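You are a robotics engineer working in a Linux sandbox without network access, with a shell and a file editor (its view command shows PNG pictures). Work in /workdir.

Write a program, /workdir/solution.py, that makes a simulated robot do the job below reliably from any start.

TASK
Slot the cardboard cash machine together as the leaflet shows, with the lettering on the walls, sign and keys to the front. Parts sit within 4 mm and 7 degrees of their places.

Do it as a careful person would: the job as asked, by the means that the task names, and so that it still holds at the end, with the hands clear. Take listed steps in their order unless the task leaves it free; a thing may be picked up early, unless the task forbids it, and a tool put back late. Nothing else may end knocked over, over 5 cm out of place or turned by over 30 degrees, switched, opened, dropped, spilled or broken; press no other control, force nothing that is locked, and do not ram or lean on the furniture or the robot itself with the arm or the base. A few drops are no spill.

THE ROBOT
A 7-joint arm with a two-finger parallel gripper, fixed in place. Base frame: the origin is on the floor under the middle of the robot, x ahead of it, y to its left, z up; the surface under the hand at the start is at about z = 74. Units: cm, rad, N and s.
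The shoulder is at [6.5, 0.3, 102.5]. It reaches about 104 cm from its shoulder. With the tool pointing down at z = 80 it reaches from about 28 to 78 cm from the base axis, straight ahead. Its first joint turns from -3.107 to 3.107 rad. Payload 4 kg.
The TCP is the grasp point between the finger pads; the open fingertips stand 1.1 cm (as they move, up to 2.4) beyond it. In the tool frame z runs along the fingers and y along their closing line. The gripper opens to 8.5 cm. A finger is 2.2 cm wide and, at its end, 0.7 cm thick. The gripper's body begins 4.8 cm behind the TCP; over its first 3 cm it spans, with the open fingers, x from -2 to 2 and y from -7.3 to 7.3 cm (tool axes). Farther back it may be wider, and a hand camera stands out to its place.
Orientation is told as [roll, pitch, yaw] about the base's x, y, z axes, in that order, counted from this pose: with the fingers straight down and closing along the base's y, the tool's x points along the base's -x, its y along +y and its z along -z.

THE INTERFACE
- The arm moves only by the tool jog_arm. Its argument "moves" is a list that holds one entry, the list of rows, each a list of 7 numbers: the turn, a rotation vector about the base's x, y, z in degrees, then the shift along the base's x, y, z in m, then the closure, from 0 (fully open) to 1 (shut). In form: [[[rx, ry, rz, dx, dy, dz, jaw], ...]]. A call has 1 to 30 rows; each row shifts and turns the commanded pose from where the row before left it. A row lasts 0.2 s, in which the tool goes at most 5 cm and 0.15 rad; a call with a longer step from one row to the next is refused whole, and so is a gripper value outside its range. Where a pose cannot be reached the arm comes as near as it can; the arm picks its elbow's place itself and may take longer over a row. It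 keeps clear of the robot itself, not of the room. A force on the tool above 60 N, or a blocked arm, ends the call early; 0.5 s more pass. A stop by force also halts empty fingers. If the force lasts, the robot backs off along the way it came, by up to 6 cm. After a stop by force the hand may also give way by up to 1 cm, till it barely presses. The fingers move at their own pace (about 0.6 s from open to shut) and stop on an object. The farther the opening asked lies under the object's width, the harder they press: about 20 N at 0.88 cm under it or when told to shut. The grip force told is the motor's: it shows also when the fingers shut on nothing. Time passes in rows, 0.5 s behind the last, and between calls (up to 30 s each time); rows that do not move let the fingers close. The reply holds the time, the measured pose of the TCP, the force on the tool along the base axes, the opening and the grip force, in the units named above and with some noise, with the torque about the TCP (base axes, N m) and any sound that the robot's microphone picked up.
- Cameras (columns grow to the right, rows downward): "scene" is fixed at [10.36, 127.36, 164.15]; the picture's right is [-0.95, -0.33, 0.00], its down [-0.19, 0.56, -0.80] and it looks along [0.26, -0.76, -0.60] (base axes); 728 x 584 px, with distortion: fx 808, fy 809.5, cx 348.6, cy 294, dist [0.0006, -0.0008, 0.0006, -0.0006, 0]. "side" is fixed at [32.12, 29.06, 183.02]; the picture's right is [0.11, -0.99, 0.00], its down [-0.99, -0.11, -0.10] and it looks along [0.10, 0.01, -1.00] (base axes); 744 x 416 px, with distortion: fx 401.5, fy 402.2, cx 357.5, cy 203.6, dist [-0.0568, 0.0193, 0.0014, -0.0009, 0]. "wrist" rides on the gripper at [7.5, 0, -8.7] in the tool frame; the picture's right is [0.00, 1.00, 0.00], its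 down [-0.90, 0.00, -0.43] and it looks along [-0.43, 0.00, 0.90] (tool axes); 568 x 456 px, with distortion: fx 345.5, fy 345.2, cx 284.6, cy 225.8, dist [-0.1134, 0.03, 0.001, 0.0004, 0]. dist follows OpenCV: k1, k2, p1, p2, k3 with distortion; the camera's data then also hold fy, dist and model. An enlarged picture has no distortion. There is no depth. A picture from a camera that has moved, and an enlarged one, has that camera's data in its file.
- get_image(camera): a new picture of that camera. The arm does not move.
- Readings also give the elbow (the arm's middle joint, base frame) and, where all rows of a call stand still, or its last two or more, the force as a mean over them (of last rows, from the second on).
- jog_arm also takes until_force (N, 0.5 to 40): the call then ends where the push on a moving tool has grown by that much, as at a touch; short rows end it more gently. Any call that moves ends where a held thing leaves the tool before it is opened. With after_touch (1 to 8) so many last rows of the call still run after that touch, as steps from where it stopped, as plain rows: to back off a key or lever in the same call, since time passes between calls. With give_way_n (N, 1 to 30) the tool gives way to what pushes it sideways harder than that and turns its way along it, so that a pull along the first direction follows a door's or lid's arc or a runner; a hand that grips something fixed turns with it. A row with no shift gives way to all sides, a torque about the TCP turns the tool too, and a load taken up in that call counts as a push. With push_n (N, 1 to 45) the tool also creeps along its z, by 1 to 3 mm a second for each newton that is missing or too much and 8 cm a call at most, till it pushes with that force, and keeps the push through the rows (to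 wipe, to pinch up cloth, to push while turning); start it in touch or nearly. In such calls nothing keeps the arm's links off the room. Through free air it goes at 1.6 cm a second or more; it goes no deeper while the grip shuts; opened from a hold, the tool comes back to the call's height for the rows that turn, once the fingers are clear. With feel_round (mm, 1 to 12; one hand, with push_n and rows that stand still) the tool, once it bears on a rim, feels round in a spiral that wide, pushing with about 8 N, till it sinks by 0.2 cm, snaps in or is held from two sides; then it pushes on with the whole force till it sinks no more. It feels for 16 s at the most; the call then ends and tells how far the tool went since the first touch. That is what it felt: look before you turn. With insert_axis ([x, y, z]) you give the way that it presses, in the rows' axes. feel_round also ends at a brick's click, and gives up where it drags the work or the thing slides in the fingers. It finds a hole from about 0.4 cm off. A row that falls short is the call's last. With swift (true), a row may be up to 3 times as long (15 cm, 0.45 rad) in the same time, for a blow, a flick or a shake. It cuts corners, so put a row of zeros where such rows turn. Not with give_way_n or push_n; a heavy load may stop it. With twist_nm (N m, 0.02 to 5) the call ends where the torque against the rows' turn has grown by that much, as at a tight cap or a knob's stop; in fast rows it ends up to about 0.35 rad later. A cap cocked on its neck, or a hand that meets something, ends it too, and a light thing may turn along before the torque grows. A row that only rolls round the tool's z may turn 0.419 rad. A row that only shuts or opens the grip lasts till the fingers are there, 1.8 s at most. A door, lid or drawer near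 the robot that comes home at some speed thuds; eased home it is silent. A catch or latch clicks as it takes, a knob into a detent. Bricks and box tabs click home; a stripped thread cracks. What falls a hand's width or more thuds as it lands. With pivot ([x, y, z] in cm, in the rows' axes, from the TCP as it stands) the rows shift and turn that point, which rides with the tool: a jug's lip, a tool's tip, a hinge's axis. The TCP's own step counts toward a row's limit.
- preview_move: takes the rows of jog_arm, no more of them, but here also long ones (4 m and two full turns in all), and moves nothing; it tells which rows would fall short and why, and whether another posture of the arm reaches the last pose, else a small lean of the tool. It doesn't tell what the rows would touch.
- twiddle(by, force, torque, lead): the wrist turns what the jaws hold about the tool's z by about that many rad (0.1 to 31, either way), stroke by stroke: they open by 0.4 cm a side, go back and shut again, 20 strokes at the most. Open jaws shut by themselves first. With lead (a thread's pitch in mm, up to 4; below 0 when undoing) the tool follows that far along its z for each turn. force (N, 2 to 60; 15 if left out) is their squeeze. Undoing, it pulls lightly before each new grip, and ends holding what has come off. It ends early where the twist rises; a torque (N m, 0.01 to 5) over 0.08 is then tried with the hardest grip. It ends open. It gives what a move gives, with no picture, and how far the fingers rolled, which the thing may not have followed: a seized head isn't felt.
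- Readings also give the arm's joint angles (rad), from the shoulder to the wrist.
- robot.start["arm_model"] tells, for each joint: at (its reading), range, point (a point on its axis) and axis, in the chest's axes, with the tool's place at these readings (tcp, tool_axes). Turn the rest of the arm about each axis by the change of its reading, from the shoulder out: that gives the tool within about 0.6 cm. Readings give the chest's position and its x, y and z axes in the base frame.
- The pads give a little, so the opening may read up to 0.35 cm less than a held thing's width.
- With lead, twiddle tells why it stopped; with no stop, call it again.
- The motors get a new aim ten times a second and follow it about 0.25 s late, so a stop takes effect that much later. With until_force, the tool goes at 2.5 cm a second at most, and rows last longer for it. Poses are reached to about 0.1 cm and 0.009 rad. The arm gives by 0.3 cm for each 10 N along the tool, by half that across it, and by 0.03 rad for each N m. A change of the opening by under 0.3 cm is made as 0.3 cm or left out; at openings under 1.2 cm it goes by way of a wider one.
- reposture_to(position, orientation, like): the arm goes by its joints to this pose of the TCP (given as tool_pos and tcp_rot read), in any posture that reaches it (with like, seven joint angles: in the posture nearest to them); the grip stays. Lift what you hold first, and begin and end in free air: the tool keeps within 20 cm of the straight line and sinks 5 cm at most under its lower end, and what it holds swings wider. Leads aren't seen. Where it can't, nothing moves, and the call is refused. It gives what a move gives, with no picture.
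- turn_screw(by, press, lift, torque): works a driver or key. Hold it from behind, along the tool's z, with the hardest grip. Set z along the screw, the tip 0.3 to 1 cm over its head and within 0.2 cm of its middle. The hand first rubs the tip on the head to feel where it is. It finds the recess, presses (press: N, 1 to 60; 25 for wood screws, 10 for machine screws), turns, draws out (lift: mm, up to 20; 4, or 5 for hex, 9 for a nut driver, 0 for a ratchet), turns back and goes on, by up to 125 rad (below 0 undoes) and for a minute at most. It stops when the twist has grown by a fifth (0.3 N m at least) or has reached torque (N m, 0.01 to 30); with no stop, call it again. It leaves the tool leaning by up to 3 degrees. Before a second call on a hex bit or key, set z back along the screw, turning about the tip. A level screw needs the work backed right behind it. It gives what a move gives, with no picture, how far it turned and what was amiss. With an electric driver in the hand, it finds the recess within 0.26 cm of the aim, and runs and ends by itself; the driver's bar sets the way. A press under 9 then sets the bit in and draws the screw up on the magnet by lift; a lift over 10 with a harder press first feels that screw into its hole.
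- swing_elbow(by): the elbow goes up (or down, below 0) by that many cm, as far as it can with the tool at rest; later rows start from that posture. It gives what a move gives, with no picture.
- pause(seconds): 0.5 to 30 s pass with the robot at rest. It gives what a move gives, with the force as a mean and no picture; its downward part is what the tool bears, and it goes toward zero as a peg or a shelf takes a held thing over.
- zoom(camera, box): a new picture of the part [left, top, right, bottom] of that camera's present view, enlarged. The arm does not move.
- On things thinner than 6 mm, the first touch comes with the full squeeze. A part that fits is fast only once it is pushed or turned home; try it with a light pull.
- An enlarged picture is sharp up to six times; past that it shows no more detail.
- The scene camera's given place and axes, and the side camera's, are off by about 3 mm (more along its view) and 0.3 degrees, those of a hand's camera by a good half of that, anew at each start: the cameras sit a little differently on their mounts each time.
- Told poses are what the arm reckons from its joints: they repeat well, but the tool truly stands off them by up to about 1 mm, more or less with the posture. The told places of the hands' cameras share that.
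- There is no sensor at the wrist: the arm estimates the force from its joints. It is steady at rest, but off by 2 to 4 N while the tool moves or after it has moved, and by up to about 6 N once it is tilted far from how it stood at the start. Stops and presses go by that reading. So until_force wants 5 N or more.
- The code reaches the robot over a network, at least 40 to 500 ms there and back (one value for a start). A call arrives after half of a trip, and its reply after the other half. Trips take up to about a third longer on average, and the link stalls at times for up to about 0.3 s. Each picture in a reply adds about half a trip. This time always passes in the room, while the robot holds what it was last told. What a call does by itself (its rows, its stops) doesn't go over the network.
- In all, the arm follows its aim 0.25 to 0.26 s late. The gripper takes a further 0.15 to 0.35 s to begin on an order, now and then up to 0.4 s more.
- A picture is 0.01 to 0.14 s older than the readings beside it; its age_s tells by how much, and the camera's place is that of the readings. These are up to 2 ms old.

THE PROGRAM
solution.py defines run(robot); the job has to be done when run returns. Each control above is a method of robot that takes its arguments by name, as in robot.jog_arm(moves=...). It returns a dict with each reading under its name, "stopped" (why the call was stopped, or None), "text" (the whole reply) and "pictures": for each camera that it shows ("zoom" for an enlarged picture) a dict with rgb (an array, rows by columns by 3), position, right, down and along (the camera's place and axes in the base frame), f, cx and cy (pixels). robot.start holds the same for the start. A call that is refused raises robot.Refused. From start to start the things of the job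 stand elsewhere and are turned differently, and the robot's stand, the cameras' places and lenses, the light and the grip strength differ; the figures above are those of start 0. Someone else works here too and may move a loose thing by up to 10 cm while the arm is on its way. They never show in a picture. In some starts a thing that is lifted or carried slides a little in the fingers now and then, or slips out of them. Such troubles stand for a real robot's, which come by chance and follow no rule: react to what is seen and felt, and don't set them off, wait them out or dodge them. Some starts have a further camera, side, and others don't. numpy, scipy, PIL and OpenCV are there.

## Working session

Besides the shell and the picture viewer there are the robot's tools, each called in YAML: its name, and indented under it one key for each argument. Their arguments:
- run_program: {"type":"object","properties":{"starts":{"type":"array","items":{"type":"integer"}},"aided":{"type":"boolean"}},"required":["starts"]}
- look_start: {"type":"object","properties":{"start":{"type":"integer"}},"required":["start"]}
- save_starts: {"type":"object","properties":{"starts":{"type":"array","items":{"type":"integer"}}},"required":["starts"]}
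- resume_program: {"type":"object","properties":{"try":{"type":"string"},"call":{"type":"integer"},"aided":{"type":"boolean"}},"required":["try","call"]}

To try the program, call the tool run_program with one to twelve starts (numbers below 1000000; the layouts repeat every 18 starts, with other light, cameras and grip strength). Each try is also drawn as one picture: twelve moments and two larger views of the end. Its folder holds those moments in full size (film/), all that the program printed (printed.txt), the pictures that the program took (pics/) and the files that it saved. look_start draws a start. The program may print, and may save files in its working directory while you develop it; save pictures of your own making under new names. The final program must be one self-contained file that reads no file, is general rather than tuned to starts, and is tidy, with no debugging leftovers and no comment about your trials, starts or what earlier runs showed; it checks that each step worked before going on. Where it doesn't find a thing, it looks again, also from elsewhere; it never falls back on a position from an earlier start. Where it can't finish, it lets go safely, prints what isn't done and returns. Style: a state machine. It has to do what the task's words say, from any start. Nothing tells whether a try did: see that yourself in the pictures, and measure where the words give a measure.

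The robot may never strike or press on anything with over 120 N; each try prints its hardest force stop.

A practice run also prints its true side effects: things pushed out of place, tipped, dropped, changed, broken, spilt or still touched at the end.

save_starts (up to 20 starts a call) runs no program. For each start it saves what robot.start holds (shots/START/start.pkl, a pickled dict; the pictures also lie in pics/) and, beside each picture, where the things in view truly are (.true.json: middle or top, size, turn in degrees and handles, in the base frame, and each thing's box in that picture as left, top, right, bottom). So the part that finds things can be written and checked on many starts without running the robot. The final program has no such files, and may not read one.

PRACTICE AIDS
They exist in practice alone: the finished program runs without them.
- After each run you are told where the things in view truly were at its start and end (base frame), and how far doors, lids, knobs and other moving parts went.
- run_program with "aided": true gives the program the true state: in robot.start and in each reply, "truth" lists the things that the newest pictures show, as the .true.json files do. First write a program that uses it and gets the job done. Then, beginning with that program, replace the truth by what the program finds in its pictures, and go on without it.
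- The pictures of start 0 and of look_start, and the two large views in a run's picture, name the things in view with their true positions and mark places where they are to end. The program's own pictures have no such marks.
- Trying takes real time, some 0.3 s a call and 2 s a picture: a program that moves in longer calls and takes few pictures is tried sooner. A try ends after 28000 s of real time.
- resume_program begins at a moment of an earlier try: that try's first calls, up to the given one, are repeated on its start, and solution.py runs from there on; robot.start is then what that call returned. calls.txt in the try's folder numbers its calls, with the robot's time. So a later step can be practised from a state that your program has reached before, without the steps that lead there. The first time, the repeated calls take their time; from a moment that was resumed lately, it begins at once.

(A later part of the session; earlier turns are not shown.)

run_program:
  starts: [0,5]

```text
start 0: the program ran to its end; ended at 251 s after 216 calls; force stops 0; side effects: cm sleeve is still touched; picture: runs/012_start0/film.png
truly, at the start (base frame, cm): yellow motor middle [34.4, 25.8, 75.7], turned 2.0 degrees; red battery middle [34.0, -4.7, 77.2], turned -123.0 degrees; card sleeve middle [34.4, 4.8, 77.5], turned 61.0 degrees; white receipt roll middle [34.0, 9.9, 76.3], turned -178.0 degrees; roller bearer middle [40.0, 58.5, 77.4], turned 0.0 degrees; roller bearer middle [40.0, 54.3, 77.4], turned 0.0 degrees; note roller middle [37.0, 46.5, 76.3], turned 0.0 degrees; note roller middle [42.0, 46.5, 76.3], turned 0.0 degrees; play money bundle middle [36.6, 33.0, 75.4], turned 117.0 degrees; side wall middle [43.0, 67.5, 82.9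], turned 0.0 degrees; side wall middle [43.0, 63.0, 82.9], turned 0.0 degrees; front wall middle [55.0, 0.0, 77.8], turned -90.0 degrees; back wall middle [65.0, 0.0, 81.8], turned -90.0 degrees; screen panel middle [60.0, 0.0, 78.8], turned -90.0 degrees; deck panel middle [60.8, 57.5, 77.0], turned -90.0 degrees; key block middle [33.3, 18.5, 75.4], turned -102.0 degrees
truly, at the end (base frame, cm): yellow motor middle [52.2, 25.8, 76.9], turned -1.0 degrees; red battery middle [59.5, 25.0, 78.4], turned 90.0 degrees; card sleeve middle [34.3, 4.7, 77.5], turned 61.0 degrees; white receipt roll middle [59.8, 31.9, 78.1], turned -171.0 degrees; roller bearer middle [40.0, 58.5, 77.4], turned 0.0 degrees; roller bearer middle [40.0, 54.3, 77.4], turned 0.0 degrees; note roller middle [37.0, 46.5, 76.3], turned 0.0 degrees; note roller middle [42.0, 46.5, 76.3], turned 0.0 degrees; play money bundle middle [36.6, 33.0, 75.4], turned 117.0 degrees; side wall middle [43.0, 67.5, 82.9], turned 0.0 degrees; side wall middle [43.0, 63.0, 82.9], turned 0.0 degrees; front wall middle [55.0, 0.0, 77.8], turned -90.0 degrees; back wall middle [65.0, 0.0, 81.8], turned -90.0 degrees; screen panel middle [60.0, 0.0, 78.8], turned -90.0 degrees; deck panel middle [60.8, 57.5, 77.0], turned -90.0 degrees; key block middle [33.2, 18.5, 75.3], turned -102.0 degrees
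fitted 3 sim 251.0 real 504

start 5: the program ran to its end; ended at 262 s after 209 calls; force stops 0; side effects: cm sleeve broken; picture: runs/012_start5/film.png
truly, at the start (base frame, cm): yellow motor middle [34.2, -9.5, 75.7], turned 179.0 degrees; red battery middle [36.4, 9.3, 77.2], turned 77.0 degrees; card sleeve middle [36.8, 2.0, 77.5], turned -5.0 degrees; white receipt roll middle [32.0, 7.7, 75.5], turned 74.0 degrees; roller bearer middle [40.0, 58.5, 77.4], turned 0.0 degrees; roller bearer middle [40.0, 54.3, 77.4], turned 0.0 degrees; note roller middle [37.0, 46.5, 76.3], turned 0.0 degrees; note roller middle [42.0, 46.5, 76.3], turned 0.0 degrees; play money bundle middle [35.6, 34.7, 75.4], turned 74.0 degrees; side wall middle [43.0, 67.5, 82.9], turned 0.0 degrees; side wall middle [43.0, 63.0, 82.9], turned 0.0 degrees; front wall middle [55.0, 0.0, 77.8], turned -90.0 degrees; back wall middle [65.0, 0.0, 81.8], turned -90.0 degrees; screen panel middle [60.0, 0.0, 78.8], turned -90.0 degrees; deck panel middle [60.8, 57.5, 77.0], turned -90.0 degrees; key block middle [32.5, 17.4, 75.2], turned 111.0 degrees
truly, at the end (base frame, cm): yellow motor middle [52.2, 25.8, 76.9], turned 0.0 degrees; red battery middle [59.5, 24.9, 78.4], turned 89.0 degrees; card sleeve middle [52.5, 22.6, 79.0], turned 90.0 degrees; white receipt roll middle [59.8, 31.9, 78.1], turned -18.0 degrees; roller bearer middle [40.0, 58.5, 77.4], turned 0.0 degrees; roller bearer middle [40.0, 54.3, 77.4], turned 0.0 degrees; note roller middle [37.0, 46.5, 76.3], turned 0.0 degrees; note roller middle [42.0, 46.5, 76.3], turned 0.0 degrees; play money bundle middle [35.6, 34.7, 75.4], turned 74.0 degrees; side wall middle [43.0, 67.5, 82.9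], turned 0.0 degrees; side wall middle [43.0, 63.0, 82.9], turned 0.0 degrees; front wall middle [55.0, 0.0, 77.8], turned -90.0 degrees; back wall middle [65.0, 0.0, 81.8], turned -90.0 degrees; screen panel middle [60.0, 0.0, 78.8], turned -90.0 degrees; deck panel middle [60.8, 57.5, 77.0], turned -90.0 degrees; key block middle [32.5, 17.4, 75.2], turned 111.0 degrees
motor: it does not sit in its place
fitted 3 sim 261.8 real 502
```

```bash
cd /workdir && awk '/== battery:plan/{p=1} p' runs/012_start5/dev.txt | cut -c1-190 | awk '/== receipt roll:plan/{skip=1} /== card sleeve:plan/{skip=0} !skip'
```

```text
== battery:plan call 28 real 49
     choose_grasp c0.60 w1.7 o2.7 r2.8 tcp[ 0.00 -0.02  1.46] z[ 0.00 -0.00 -1.00] cam[ 0.00 -1.00  0.00] 1s
== battery:approach call 28 real 49
   30 jog 18 t 41.9 [36.35, 9.43, 83.89] F [-0.3, -0.5, 0.8] w 2.65 q [0.7, 0.4, 0.6, 2.2, -0.4, 0.6, -1.7] 5s 
     fit BATTERY [31] [-0.10 -0.09 -0.01  0.24 -0.19  1.87] 0.78 174 sd [0.01 0.02 0.04]
     fit BATTERY [31] [ 0.01  0.03 -0.03  0.33 -0.16 -0.07] 0.84 173 sd [0.00 0.02 0.04]
     like 0.78
     fit MOTOR [32] [-0.06 -0.10 -0.09  0.43  1.00  3.51] 0.99 120 sd [0.03 0.11 0.10]
     like 1.03
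     fit ROLL [32] [ 0.02 -0.04 -0.02 -1.17 -0.26  0.86] 0.97 120 sd [0.03 0.09 0.11]
     like 0.98
     fit MONEY [32] [ 0.00  0.04 -0.01  1.08  0.35  0.03] 1.00 120 sd [0.05 0.06 0.13]
     like 1.15
     fit KEYS [32] [-0.01 -0.00  0.00 -0.93  1.34 -0.04] 0.93 120 sd [0.03 0.08 0.12]
     like 1.07
== battery:grip call 32 real 64
   33 jog 1 t 43.7 [36.35, 9.27, 83.46] F [0.3, -0.3, 1.6] w 2.65 1s 
   34 jog 10 un=7 t 46.4 [36.52, 9.18, 79.2] F [0.9, -0.3, 1.6] w 2.65 4s 
   35 jog 2 un=7 t 47.5 [36.39, 9.13, 78.59] F [0.7, 0.3, 1.6] w 2.65 1s 
   36 jog 1 t 48.7 [36.4, 9.14, 78.62] F [1.0, -0.5, 0.9] w 1.73 2s 
== battery:carry call 36 real 72
   37 jog 2 t 49.8 off [-23.17 -15.69   0.77] rot [  0.51  -0.46 -13.00] F [-0.1, -0.6, -1.8] w 1.73 3s 
   39 jog 13 t 53.3 off [-0.01  0.02  1.93] rot [-0.13 -0.23 -0.05] F [0.3, -1.1, 0.9] w 1.68 q [0.7, 0.9, 0.4, 1.3, -0.4, 1.1, -1.7] 5s 
== battery:align call 39 real 81
     fit group [40] [-0.06 -0.03  0.02  0.08  0.12 -0.18] 0.97 98 sd [0.01 0.01 0.01]
     fit group [41] [ 0.07 -0.01 -0.21 -0.13 -0.06  0.05] 0.89 360 sd [0.03 0.04 0.07]
     fit BATTERY [40, 41] [ 0.02  0.19  0.05  0.00 -0.32  0.43] 0.82 248 sd [0.00 0.01 0.01]
     fit BATTERY [40, 41] [0.00 0.01 0.00 0.05 0.08 0.11] 0.86 237 sd [0.00 0.01 0.01]
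== battery:insert call 41 real 84
   42 jog 3 t 55.3 off [-0.05  0.13  1.05] rot [-0.10  0.33  0.16] F [0.2, -1.9, 1.6] w 1.68 3s 
   43 jog 2 t 56.4 off [-0.00  0.06  1.04] rot [ 0.13 -0.08  0.16] F [-0.1, -0.9, 1.9] w 1.68 2s 
   44 jog 2 t 57.4 off [ 0.06 -0.08  1.07] rot [ 0.13 -0.08  0.16] F [0.8, -0.2, 0.4] w 1.68 2s 
   45 jog 2 t 58.5 off [0.01 0.01 1.00] rot [ 0.13 -0.08  0.16] F [0.3, -0.7, 0.2] w 1.68 2s 
   46 jog 9 un=6 t 60.2 off [-0.02  0.02  0.82] rot [0.13 0.04 0.16] F [0.2, -0.5, 1.4] w 1.68 4s stopped in row 5: the force on the tool changed by as much as was asked; the commanded pose 
   47 jog 1 t 61.1 off [-0.05 -0.01  1.24] rot [0.13 0.04 0.16] F [0.0, -0.4, -0.8] w 1.68 4s 
== battery:align call 47 real 101
     fit group [48] [-0.07 -0.07  0.03  0.09  0.14 -0.15] 0.95 81 sd [0.01 0.01 0.01]
     fit group [49] [ 0.08  0.02 -0.21 -0.10 -0.08  0.06] 0.90 358 sd [0.03 0.04 0.06]
     fit BATTERY [48, 49] [ 0.01 -0.02 -0.03 -0.18 -0.10  0.55] 0.82 246 sd [0.00 0.01 0.01]
     fit BATTERY [48, 49] [ 0.00 -0.02 -0.02 -0.25 -0.03  0.17] 0.86 249 sd [0.00 0.01 0.01]
== battery:insert call 49 real 104
   50 jog 2 t 62.9 off [0.05 0.16 1.08] rot [-0.13 -0.12 -0.21] F [1.1, -1.2, 1.6] w 1.68 2s 
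   51 jog 2 t 64.0 off [ 0.00 -0.00  1.03] rot [-0.13 -0.12 -0.21] F [0.0, -1.4, 1.2] w 1.68 2s 
   52 jog 9 un=6 t 65.9 off [ 0.00 -0.00  0.79] rot [-0.13 -0.12 -0.21] F [-0.1, -0.8, 2.4] w 1.68 4s stopped in row 6: the force on the tool changed by as much as was asked; the commanded p
   53 jog 3 t 67.1 off [-0.02  0.08  1.04] rot [-0.13 -0.12 -0.21] F [-0.9, -0.5, 0.5] w 1.68 3s 
   54 jog 9 un=6 t 69.8 off [0.00 0.10 0.22] rot [-0.13 -0.12 -0.21] F [-0.7, 0.4, 0.9] w 1.68 4s stopped in row 9: the force on the tool changed by as much as was asked; the commanded pose 
== battery:release call 54 real 119
   55 jog 1 t 70.6 off [-0.01  0.10  0.31] rot [-0.13 -0.12 -0.21] F [0.1, 0.5, 0.0] w 1.68 2s 
   56 jog 1 t 71.9 off [0.00 0.10 0.33] rot [-0.13 -0.12 -0.21] F [0.1, 0.5, 0.4] w 2.76 2s 
   57 jog 4 t 73.4 [59.55, 24.69, 85.12] F [-0.8, -0.4, -1.4] w 2.76 2s 
== battery:verify call 57 real 124
     fit group [58] [-0.03 -0.05  0.03  0.08  0.12 -0.16] 1.00 67 sd [0.01 0.01 0.02]
     fit group [59] [ 0.03  0.01 -0.20 -0.19 -0.10  0.01] 0.89 400 sd [0.03 0.04 0.06]
     fit BATTERY [58, 59] [ 0.04 -0.05 -0.11  1.48 -0.34  0.45] 0.88 303 sd [0.00 0.01 0.01]
     seated battery [-0.04 -0.03  0.12  1.45 -0.32  0.08]
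== battery:choose call 59 real 127
== motor:plan call 59 real 127
     choose_grasp c1.40 w2.2 o3.2 r3.3 tcp[-0.83  0.00  2.57] z[-0.00  0.00 -1.00] cam[-1.00  0.00  0.00] 1s
== motor:approach call 59 real 128
   61 jog 17 t 79.2 [35.16, -9.48, 80.93] F [0.1, -0.9, 1.9] w 3.15 q [-0.4, 0.4, -0.1, 2.3, 0.1, 0.4, 0.2] 3s 
     fit MOTOR [62] [ 0.01  0.03 -0.04  0.03 -0.01  0.37] 0.82 148 sd [0.03 0.00 0.04]
     fit MOTOR [62] [ 0.01  0.00 -0.02  0.02 -0.04 -0.00] 0.82 148 sd [0.03 0.00 0.04]
     like 0.83
     fit ROLL [63] [ 0.01 -0.04 -0.03 -1.20 -0.25  1.34] 0.98 117 sd [0.03 0.09 0.11]
     like 1.01
     fit SLEEVE [63] [ 0.03  0.01 -0.05  0.03 -0.15  0.34] 1.00 120 sd [0.10 0.04 0.10]
     like 1.02
     fit MONEY [63] [ 0.01  0.04 -0.01  1.06  0.40  0.05] 1.00 120 sd [0.05 0.06 0.13]
     like 1.15
     fit KEYS [63] [ 0.00  0.00 -0.00 -0.67  1.10 -0.19] 0.94 120 sd [0.03 0.08 0.12]
     like 1.08
== motor:grip call 63 real 135
   64 jog 1 t 81.0 [35.07, -9.48, 80.57] F [0.0, -1.6, 1.5] w 3.15 1s 
   65 jog 5 un=7 t 82.6 [35.12, -9.69, 78.8] F [-0.2, -0.7, 2.0] w 3.15 2s 
   66 jog 2 un=7 t 83.7 [35.24, -9.59, 78.3] F [-0.4, -1.1, 2.5] w 3.15 1s 
   67 jog 1 t 85.0 [35.23, -9.58, 78.31] F [-0.2, -1.4, 1.9] w 2.21 2s 
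== motor:carry call 67 real 141
   68 jog 2 t 86.1 off [-18.10 -35.40   0.69] rot [  0.07  -0.01 179.22] F [0.4, -0.3, -1.4] w 2.21 3s 
   70 jog 30 t 93.0 off [0.09 0.16 7.73] rot [-0.22 -0.33 -0.35] F [0.1, -1.2, 1.3] w 2.21 q [0.1, 0.8, -0.8, 1.5, 0.6, 1.1, 2.1] 9s 
   71 jog 2 t 94.1 off [0.12 0.11 2.01] rot [-0.11 -0.33 -0.35] F [0.2, -0.7, 1.0] w 2.21 2s 
== motor:align call 71 real 156
     fit group [72] [-0.10  0.04  0.10 -0.03 -0.05 -0.18] 0.99 79 sd [0.01 0.01 0.01]
     fit group [73] [ 0.12 -0.12 -0.30 -0.00 -0.01  0.09] 0.98 326 sd [0.03 0.04 0.06]
     fit MOTOR [72, 73] [ 0.42 -0.00 -0.40  0.42 -3.53  0.64] 0.70 267 sd [0.01 0.00 0.02]
     fit MOTOR [72, 73] [ 0.00 -0.00 -0.01  0.10  0.00  0.01] 0.69 264 sd [0.01 0.00 0.01]
== motor:insert call 73 real 159
   74 jog 2 t 95.8 off [0.00 0.00 0.98] rot [ 0.30  0.09 -0.14] F [0.6, -0.2, 0.6] w 2.21 2s 
   75 jog 8 un=6 t 98.1 off [0.04 0.01 0.02] rot [ 0.01 -0.14  0.40] F [0.0, -1.4, 5.3] w 2.21 4s 
== motor:release call 75 real 164
   76 jog 1 t 99.0 off [0.05 0.02 0.02] rot [ 0.01 -0.14  0.40] F [0.1, -1.3, 4.4] w 2.21 3s 
   77 jog 1 t 100.3 off [ 0.06  0.03 -0.09] rot [-0.11 -0.14  0.40] F [0.3, -0.9, 1.3] w 3.29 2s 
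   78 jog 2 t 101.4 [51.31, 25.92, 82.12] F [0.4, -0.8, -1.2] w 3.29 1s 
== motor:verify call 78 real 171
     fit group [79] [-0.05  0.06  0.02  0.03  0.01 -0.10] 0.86 50 sd [0.01 0.01 0.01]
     fit group [80] [ 0.06 -0.12 -0.18 -0.06  0.04  0.03] 0.93 345 sd [0.03 0.04 0.06]
     fit MOTOR [79, 80] [-0.17 -0.05  0.19 -0.64  5.18 -0.31] 0.83 245 sd [0.01 0.00 0.01]
!! motor: it does not sit in its place
== motor:recover call 80 real 173
   81 jog 3 t 103.3 [51.52, 26.03, 86.12] F [-1.3, -0.2, -1.3] w 3.29 1s 
== motor:choose call 81 real 175
== motor:plan call 81 real 175
     choose_grasp c1.14 w2.2 o3.2 r3.3 tcp[-1.24  0.00  2.57] z[-0.00  0.00 -1.00] cam[ 1.00  0.00 -0.00] 0s
== motor:approach call 81 real 175
   83 jog 26 t 109.8 [51.24, 25.79, 82.42] F [-0.4, -0.4, -0.1] w 3.29 q [0.5, 0.8, -0.0, 1.4, -0.0, 1.0, -0.5] 5s 
     fit MOTOR [84] [-0.04  0.02  0.03  3.57 -0.48 -0.57] 0.89 175 sd [0.02 0.00 0.04]
     fit MOTOR [84] [0.00 0.00 0.00 0.03 0.02 0.06] 0.89 175 sd [0.02 0.00 0.04]
     like 0.81
     fit ROLL [85] [ 0.01 -0.04 -0.03 -1.23 -0.27  1.36] 0.98 116 sd [0.03 0.09 0.11]
     like 1.01
     fit SLEEVE [85] [ 0.03  0.01 -0.05 -0.10 -0.03  0.23] 0.99 120 sd [0.10 0.04 0.10]
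     like 1.01
     fit MONEY [85] [ 0.01  0.04 -0.01  1.05  0.39  0.04] 1.00 120 sd [0.05 0.06 0.13]
     like 1.15
     fit KEYS [85] [-0.01 -0.01  0.00 -1.20  2.19  0.25] 0.97 120 sd [0.03 0.08 0.12]
     like 1.11
== motor:grip call 85 real 185
   86 jog 1 t 111.7 [51.09, 25.72, 81.99] F [0.3, -0.5, 0.6] w 3.29 1s 
   87 jog 4 un=7 t 113.2 [51.0, 25.73, 80.23] F [-0.1, 0.2, 1.5] w 3.29 2s 
   88 jog 2 un=7 t 114.3 [51.01, 25.75, 79.78] F [0.1, -0.4, 1.4] w 3.29 1s 
   89 jog 1 t 115.6 [51.01, 25.77, 79.81] F [0.2, 0.1, 1.5] w 2.23 3s 
== motor:carry call 89 real 192
   90 jog 2 t 116.7 off [-0.41  0.05  2.18] rot [ 2.94  4.50 -0.37] F [-0.5, -0.6, -1.1] w 2.23 3s 
   92 jog 5 t 118.5 off [-0.06  0.06  1.95] rot [-0.11 -0.02  0.03] F [-0.2, -1.3, 0.9] w 2.23 3s 
== motor:align call 92 real 198
     fit group [93] [ 0.08 -0.03  0.11 -0.09  0.04  0.11] 0.97 116 sd [0.01 0.00 0.01]
     fit group [94] [-0.08 -0.03 -0.26 -0.01 -0.03 -0.14] 0.95 363 sd [0.03 0.04 0.06]
     fit MOTOR [93, 94] [-0.47 -0.02  0.07 -0.35 -2.45  0.08] 0.64 267 sd [0.01 0.00 0.01]
     fit MOTOR [93, 94] [-0.01 -0.02 -0.02  0.06  0.11  0.24] 0.66 251 sd [0.01 0.00 0.01]
== motor:insert call 94 real 200
   95 jog 3 t 120.5 off [-0.07  0.17  0.98] rot [ 0.05 -0.17 -0.29] F [-0.7, -1.6, 1.5] w 2.23 3s 
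   96 jog 2 t 121.6 off [ 0.02 -0.06  1.11] rot [-0.30  0.35  0.25] F [-0.1, 0.3, 0.4] w 2.23 2s 
   97 jog 2 t 122.7 off [-0.05  0.01  1.04] rot [-0.07 -0.11 -0.29] F [-0.2, 0.2, 1.4] w 2.23 2s 
   98 jog 2 t 123.8 off [-0.00  0.04  1.00] rot [ 0.05 -0.11 -0.29] F [-0.7, 0.0, 1.1] w 2.23 3s 
   99 jog 9 un=6 t 125.6 off [ 0.12 -0.03  0.76] rot [ 0.05 -0.40  0.24] F [-0.8, 0.5, 1.3] w 2.23 4s stopped in row 6: the force on the tool changed by as much as was asked; the commanded p
   100 jog 1 t 126.5 off [ 0.07 -0.01  1.31] rot [0.11 0.29 0.23] F [-0.2, 0.0, -0.6] w 2.23 2s 
== motor:align call 100 real 215
     fit group [101] [ 0.06 -0.03  0.06 -0.08  0.07  0.08] 0.90 97 sd [0.01 0.00 0.01]
     fit group [102] [-0.04 -0.07 -0.26  0.04 -0.02 -0.08] 0.95 348 sd [0.03 0.04 0.06]
     fit MOTOR [101, 102] [ 0.41  0.04  0.04  0.09  2.56 -0.15] 0.65 288 sd [0.01 0.00 0.01]
     fit MOTOR [101, 102] [ 0.01  0.01  0.01  0.02 -0.04 -0.14] 0.66 287 sd [0.01 0.00 0.01]
== motor:insert call 102 real 218
   103 jog 3 t 128.4 off [-0.11  0.15  1.07] rot [-0.09 -0.20 -0.14] F [1.2, -1.1, -0.2] w 2.21 3s 
   104 jog 2 t 129.5 off [-0.07 -0.05  1.00] rot [-0.09 -0.09 -0.14] F [0.0, -0.6, 0.1] w 2.21 2s 
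   105 jog 2 t 130.6 off [0.07 0.01 1.10] rot [-0.09 -0.20 -0.14] F [0.6, -0.1, 0.8] w 2.21 2s 
   106 jog 2 t 131.7 off [-0.03 -0.05  1.00] rot [-0.09 -0.09 -0.14] F [0.5, -0.5, -0.1] w 2.21 2s 
   107 jog 8 un=6 t 133.5 off [0.02 0.08 0.73] rot [-0.04 -0.20 -0.14] F [0.0, -0.2, 2.1] w 2.21 4s stopped in row 6: the force on the tool changed by as much as was asked; the commanded pos
   108 jog 3 t 134.8 off [-0.04  0.04  1.02] rot [-0.09 -0.09 -0.14] F [0.0, -0.4, -0.3] w 2.21 3s 
   109 jog 2 t 135.9 off [0.04 0.07 1.05] rot [-0.09 -0.20 -0.14] F [0.3, -1.0, 0.5] w 2.21 2s 
   110 jog 2 t 137.0 off [0.01 0.07 1.08] rot [-0.09 -0.09 -0.14] F [-0.4, -1.6, 0.8] w 2.21 2s 
   111 jog 9 un=6 t 138.8 off [0.07 0.11 0.73] rot [ 0.02 -0.49 -0.26] F [-0.9, -0.5, 1.5] w 2.21 5s stopped in row 6: the force on the tool changed by as much as was asked; the commanded po
   112 jog 3 t 140.1 off [-0.11 -0.07  1.00] rot [-0.21  0.31  0.14] F [0.5, -0.3, 0.9] w 2.21 3s 
   113 jog 2 t 141.2 off [-0.05 -0.13  1.10] rot [-0.21  0.31  0.14] F [-0.8, -0.1, 1.1] w 2.21 2s 
   114 jog 2 t 142.2 off [ 0.08 -0.07  1.01] rot [ 0.19 -0.26 -0.14] F [-0.7, -0.7, 1.0] w 2.21 2s 
   115 jog 2 t 143.3 off [-0.04 -0.03  1.01] rot [ 0.02  0.09 -0.26] F [-0.3, -1.1, 1.0] w 2.21 2s 
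   116 jog 9 un=6 t 145.2 off [ 0.07 -0.12  0.75] rot [-0.09  0.03 -0.26] F [-1.5, -1.0, 2.1] w 2.21 4s stopped in row 6: the force on the tool changed by as much as was asked; the commanded
   117 jog 3 t 146.5 off [ 0.01 -0.01  1.01] rot [ 0.02  0.09 -0.26] F [-0.2, -0.7, 0.6] w 2.21 3s 
   118 jog 2 t 147.6 off [0.04 0.01 1.03] rot [-0.09  0.09 -0.26] F [-0.1, -0.4, 0.3] w 2.21 2s 
   119 jog 2 t 148.7 off [0.15 0.04 1.09] rot [ 0.02  0.09 -0.26] F [0.1, -1.5, 0.4] w 2.21 2s 
   120 jog 2 t 149.8 off [ 0.05 -0.00  1.04] rot [-0.09  0.09 -0.26] F [0.0, -1.7, -0.4] w 2.21 2s 
   121 jog 9 un=6 t 151.2 off [ 0.10 -0.06  0.71] rot [-0.09  0.09 -0.26] F [-0.3, -2.0, 1.3] w 2.21 3s stopped in row 4: the force on the tool changed by as much as was asked; the commanded
   122 jog 1 t 152.1 off [ 0.08 -0.08  1.34] rot [ 0.02  0.09 -0.26] F [0.2, -2.0, -1.2] w 2.21 3s 
== motor:align call 122 real 269
     fit group [123] [ 0.07 -0.02  0.06 -0.07  0.06  0.09] 0.96 102 sd [0.01 0.00 0.01]
     fit group [124] [-0.06 -0.04 -0.21  0.01 -0.03 -0.08] 0.96 355 sd [0.03 0.04 0.06]
     fit MOTOR [123, 124] [ 0.07  0.01  0.03 -0.52 -0.25 -0.80] 0.73 273 sd [0.01 0.00 0.01]
     fit MOTOR [123, 124] [ 0.05  0.02  0.01 -0.10  0.09 -0.28] 0.72 274 sd [0.01 0.00 0.01]
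== motor:insert call 124 real 272
   125 jog 2 t 153.9 off [-0.05  0.14  0.95] rot [ 0.08 -0.22 -0.03] F [0.8, -1.3, 0.2] w 2.21 2s 
   126 jog 2 t 155.0 off [-0.04  0.05  1.10] rot [ 0.08 -0.22 -0.03] F [0.1, -0.9, 1.6] w 2.21 2s 
   127 jog 2 t 156.1 off [ 0.03 -0.01  1.07] rot [ 0.08 -0.22 -0.03] F [0.0, -1.2, 0.5] w 2.21 2s 
   128 jog 2 t 157.2 off [-0.05 -0.06  1.00] rot [ 0.08 -0.22 -0.03] F [0.7, -1.1, 0.3] w 2.21 2s 
   129 jog 8 un=6 t 159.1 off [0.13 0.08 0.73] rot [ 0.20 -0.67 -0.02] F [0.0, -0.3, 1.0] w 2.21 4s stopped in row 6: the force on the tool changed by as much as was asked; the commanded pos
   130 jog 3 t 160.3 off [-0.18 -0.07  0.94] rot [-0.49  0.41 -0.03] F [0.1, -0.5, 0.5] w 2.21 3s 
   131 jog 2 t 161.4 off [-0.11  0.05  1.11] rot [ 0.19  0.30 -0.03] F [-0.4, -1.0, 0.4] w 2.21 2s 
   132 jog 2 t 162.5 off [-0.09  0.01  1.10] rot [-0.03 -0.39 -0.03] F [0.0, -1.4, 0.5] w 2.21 2s 
   133 jog 9 un=6 t 164.2 off [-0.04 -0.01  0.70] rot [ 0.19  0.30 -0.03] F [-0.4, -0.9, 2.1] w 2.21 5s stopped in row 5: the force on the tool changed by as much as was asked; the commanded
   134 jog 3 t 165.5 off [0.02 0.06 1.05] rot [ 0.03 -0.39 -0.03] F [-0.6, -0.9, 1.8] w 2.21 3s 
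   135 jog 2 t 166.6 off [0.12 0.10 1.07] rot [-0.32  0.01  0.49] F [0.2, -0.5, 0.9] w 2.21 2s 
   136 jog 2 t 167.7 off [0.05 0.07 1.07] rot [ 0.19  0.30 -0.03] F [0.5, -0.6, 0.8] w 2.21 2s 
   137 jog 9 un=6 t 169.6 off [0.23 0.10 0.70] rot [ 0.03 -0.50 -0.14] F [-0.3, -0.9, 1.7] w 2.21 5s stopped in row 6: the force on the tool changed by as much as was asked; the commanded po
   138 jog 3 t 170.9 off [-0.25 -0.10  1.00] rot [ 0.08  0.42 -0.08] F [0.5, -0.7, 0.6] w 2.21 3s 
   139 jog 2 t 171.9 off [ 0.02 -0.06  1.12] rot [-0.09  0.01 -0.14] F [-0.4, -1.0, 0.0] w 2.21 2s 
   140 jog 2 t 173.0 off [-0.10 -0.14  0.97] rot [-0.09  0.01 -0.14] F [-0.2, -0.5, 0.4] w 2.21 3s 
   141 jog 2 t 174.1 off [-0.12 -0.02  1.11] rot [-0.09  0.01 -0.14] F [-0.3, -0.8, 0.6] w 2.21 2s 
   142 jog 9 un=6 t 175.7 off [-0.02 -0.13  0.69] rot [-0.09  0.01 -0.14] F [-0.4, -0.3, 2.0] w 2.21 4s stopped in row 5: the force on the tool changed by as much as was asked; the commanded
   143 jog 1 t 176.6 off [-0.06 -0.14  1.24] rot [ 0.02  0.01 -0.14] F [-0.1, -0.2, -1.0] w 2.21 2s 
== motor:align call 143 real 321
     fit group [144] [ 0.08 -0.04  0.06 -0.08  0.06  0.12] 0.96 103 sd [0.01 0.00 0.01]
     fit group [145] [-0.04 -0.04 -0.25  0.04 -0.03 -0.11] 0.96 351 sd [0.03 0.04 0.06]
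     fit MOTOR [144, 145] [ 0.05  0.05  0.09  0.71 -1.70  0.11] 0.76 271 sd [0.01 0.00 0.01]
     fit MOTOR [144, 145] [ 0.03  0.00  0.05 -0.03 -0.80 -0.45] 0.75 272 sd [0.01 0.00 0.01]
== motor:insert call 145 real 324
   146 jog 2 t 178.4 off [-0.15  0.15  1.06] rot [-0.34 -0.40 -0.11] F [0.4, -0.3, 0.3] w 2.21 2s 
   147 jog 2 t 179.5 off [0.02 0.06 1.07] rot [0.34 0.01 0.29] F [-0.4, -0.9, 1.2] w 2.21 2s 
   148 jog 2 t 180.5 off [-0.07 -0.05  1.05] rot [-0.23  0.12  0.01] F [0.5, 0.1, 1.2] w 2.21 2s 
   149 jog 2 t 181.6 off [0.09 0.06 1.06] rot [-0.23  0.12  0.01] F [0.2, -0.8, 0.7] w 2.21 2s 
   150 jog 9 un=6 t 183.5 off [-0.01  0.01  0.74] rot [-0.23  0.12  0.01] F [-0.1, -0.9, 1.4] w 2.21 5s stopped in row 6: the force on the tool changed by as much as was asked; the commanded
   151 jog 3 t 184.8 off [ 0.06 -0.11  0.98] rot [-0.23  0.12  0.01] F [-0.3, -0.3, 1.0] w 2.21 3s 
   152 jog 2 t 185.9 off [ 0.09 -0.09  1.11] rot [-0.23  0.12  0.01] F [0.1, 0.1, 0.7] w 2.21 2s 
   153 jog 9 un=6 t 187.8 off [ 0.17 -0.06  0.82] rot [ 0.06  0.01 -0.11] F [0.0, -1.2, 1.8] w 2.21 4s stopped in row 6: the force on the tool changed by as much as was asked; the commanded 
   154 jog 3 t 189.0 off [-0.20  0.09  0.96] rot [ 0.06  0.01 -0.11] F [0.5, -0.4, 0.1] w 2.21 3s 
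   155 jog 2 t 190.1 off [0.00 0.03 1.13] rot [ 0.06  0.01 -0.11] F [0.3, 0.3, 0.4] w 2.21 2s 
   156 jog 2 t 191.2 off [-0.13  0.13  1.01] rot [ 0.06  0.01 -0.11] F [-0.5, -0.6, 0.2] w 2.21 2s 
   157 jog 2 t 192.3 off [-0.08  0.04  1.04] rot [ 0.06  0.01 -0.11] F [-0.3, -0.2, 0.2] w 2.21 3s 
   158 jog 9 un=6 t 194.8 off [-0.09  0.15  0.25] rot [ 0.06 -0.28 -0.11] F [0.1, 0.1, 2.0] w 2.21 6s stopped in row 9: the force on the tool changed by as much as was asked; the commanded p
== motor:release call 158 real 364
   159 jog 1 t 195.7 off [-0.08  0.15  0.29] rot [-0.06  0.18 -0.11] F [-0.3, 1.5, 0.0] w 2.21 3s 
   160 jog 1 t 196.9 off [-0.09  0.13  0.31] rot [-0.06  0.18 -0.22] F [0.0, -0.2, 0.9] w 3.29 3s 
   161 jog 2 t 198.0 [51.1, 25.86, 82.35] F [0.1, -0.5, 0.1] w 3.29 2s 
== motor:verify call 161 real 371
     fit group [162] [ 0.09 -0.07  0.07 -0.05  0.04  0.15] 0.99 101 sd [0.01 0.00 0.01]
     fit group [163] [-0.07 -0.04 -0.24 -0.02 -0.00 -0.07] 0.96 363 sd [0.03 0.04 0.06]
     fit MOTOR [162, 163] [ 0.00 -0.15 -0.22 -2.52 -1.15  0.99] 0.89 265 sd [0.01 0.00 0.01]
     seated motor [-0.01 -0.05  0.09 -2.54 -1.37  1.00]
== motor:choose call 163 real 375
== card sleeve:plan call 185 real 444
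     choose_grasp c0.69 w1.8 o2.8 r2.9 tcp[-0.02  0.00  2.62] z[-0.00  0.00 -1.00] cam[-1.00  0.00  0.00] 1s
== card sleeve:approach call 185 real 445
   187 jog 13 t 234.8 [37.06, 2.04, 84.85] F [0.6, -0.9, 1.1] w 2.76 q [0.4, 0.4, 0.4, 2.2, -0.3, 0.6, -1.4] 3s 
     fit SLEEVE [188] [-0.05  0.14  0.06 -0.00  0.05  0.23] 0.99 164 sd [0.01 0.00 0.03]
     fit SLEEVE [188] [-0.01  0.00  0.01  0.01  0.05  0.00] 0.99 164 sd [0.01 0.00 0.03]
     like 0.89
     fit MONEY [189] [ 0.01  0.05 -0.04  0.78  0.28  0.07] 0.99 120 sd [0.05 0.05 0.12]
     like 1.14
     fit KEYS [189] [ 0.02 -0.00 -0.02 -1.29  2.65 -0.21] 0.97 120 sd [0.03 0.08 0.12]
     like 1.12
== card sleeve:grip call 189 real 452
   190 jog 1 t 236.4 [36.86, 1.96, 84.39] F [0.6, -0.1, 1.3] w 2.76 1s 
   191 jog 9 un=7 t 238.9 [36.93, 1.86, 80.75] F [-0.1, -0.5, 1.6] w 2.76 3s 
   192 jog 2 un=7 t 240.0 [36.76, 1.82, 80.21] F [0.1, -0.4, 1.3] w 2.76 2s 
   193 jog 1 t 241.3 [36.77, 1.89, 80.24] F [0.2, -1.1, 1.0] w 1.52 2s 
== card sleeve:carry call 193 real 460
   194 jog 2 t 242.3 off [-15.66 -20.73   0.85] rot [ -0.08  -0.07 -94.29] F [-0.3, -0.6, -1.0] w 1.45 3s  heard:crack
   196 jog 19 t 247.2 off [0.05 0.05 2.02] rot [-0.11  0.01 -0.20] F [0.2, 0.7, 0.9] w 1.45 q [0.5, 0.7, 0.0, 1.6, -0.0, 0.9, -0.4] 8s 
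== card sleeve:align call 196 real 471
     fit group [197] [ 0.10 -0.06  0.10  0.00 -0.01  0.04] 0.99 132 sd [0.01 0.01 0.01]
     fit group [198] [-0.14  0.09 -0.10 -0.17  0.05 -0.15] 0.98 252 sd [0.03 0.05 0.07]
     fit SLEEVE [197, 198] [ 0.37 -0.03 -0.52  0.39  0.84  0.49] 0.70 301 sd [0.01 0.00 0.01]
     fit SLEEVE [197, 198] [-0.00 -0.01  0.00  0.06 -0.02  0.10] 0.71 301 sd [0.01 0.00 0.01]
== card sleeve:align_again call 198 real 474
   199 jog 1 t 249.6 off [-0.33  0.09  1.98] rot [-0.33 -0.12 -0.12] F [-0.3, 0.3, -0.5] w 1.45 3s 
== card sleeve:align call 199 real 477
     fit group [200] [ 0.12 -0.06  0.13 -0.01 -0.01  0.03] 0.99 142 sd [0.01 0.01 0.01]
     fit group [201] [-0.16  0.09 -0.14 -0.16  0.05 -0.14] 0.98 246 sd [0.03 0.05 0.07]
     fit SLEEVE [200, 201] [ 0.23 -0.04 -0.23  0.32 -1.32 -0.08] 0.69 324 sd [0.01 0.00 0.01]
     fit SLEEVE [200, 201] [-0.00  0.00 -0.00  0.01 -0.01 -0.01] 0.69 323 sd [0.01 0.00 0.01]
== card sleeve:insert call 201 real 480
   202 jog 2 t 252.1 off [-0.14  0.11  1.02] rot [ 0.13 -0.23 -0.15] F [-0.5, -0.6, 0.8] w 1.45 3s 
   203 jog 2 t 253.2 off [-0.01  0.04  1.09] rot [ 0.14 -0.12 -0.15] F [0.1, -0.4, 1.0] w 1.45 3s 
   204 jog 2 t 254.3 off [ 0.06 -0.05  1.04] rot [ 0.13 -0.23 -0.15] F [0.1, -0.6, 1.7] w 1.45 2s 
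   205 jog 2 t 255.4 off [-0.10  0.00  1.08] rot [-0.15  0.29 -0.15] F [0.2, -0.4, 1.3] w 1.45 2s 
   206 jog 9 un=6 t 258.2 off [-0.01  0.07 -0.04] rot [ 0.14 -0.23  0.38] F [-1.5, -0.1, 1.5] w 1.45 5s stopped in row 9: the force on the tool changed by as much as was asked; the commanded
== card sleeve:release call 206 real 495
   207 jog 1 t 259.1 off [0.02 0.05 0.08] rot [ 0.02 -0.23  0.37] F [-1.0, -0.1, 0.2] w 1.45 2s 
   208 jog 1 t 260.3 off [0.02 0.05 0.09] rot [ 0.02 -0.23  0.37] F [-1.0, -0.1, 0.3] w 2.88 2s 
   209 jog 3 t 261.8 [53.01, 22.39, 85.85] F [-0.1, -0.4, -1.6] w 2.88 2s 
```

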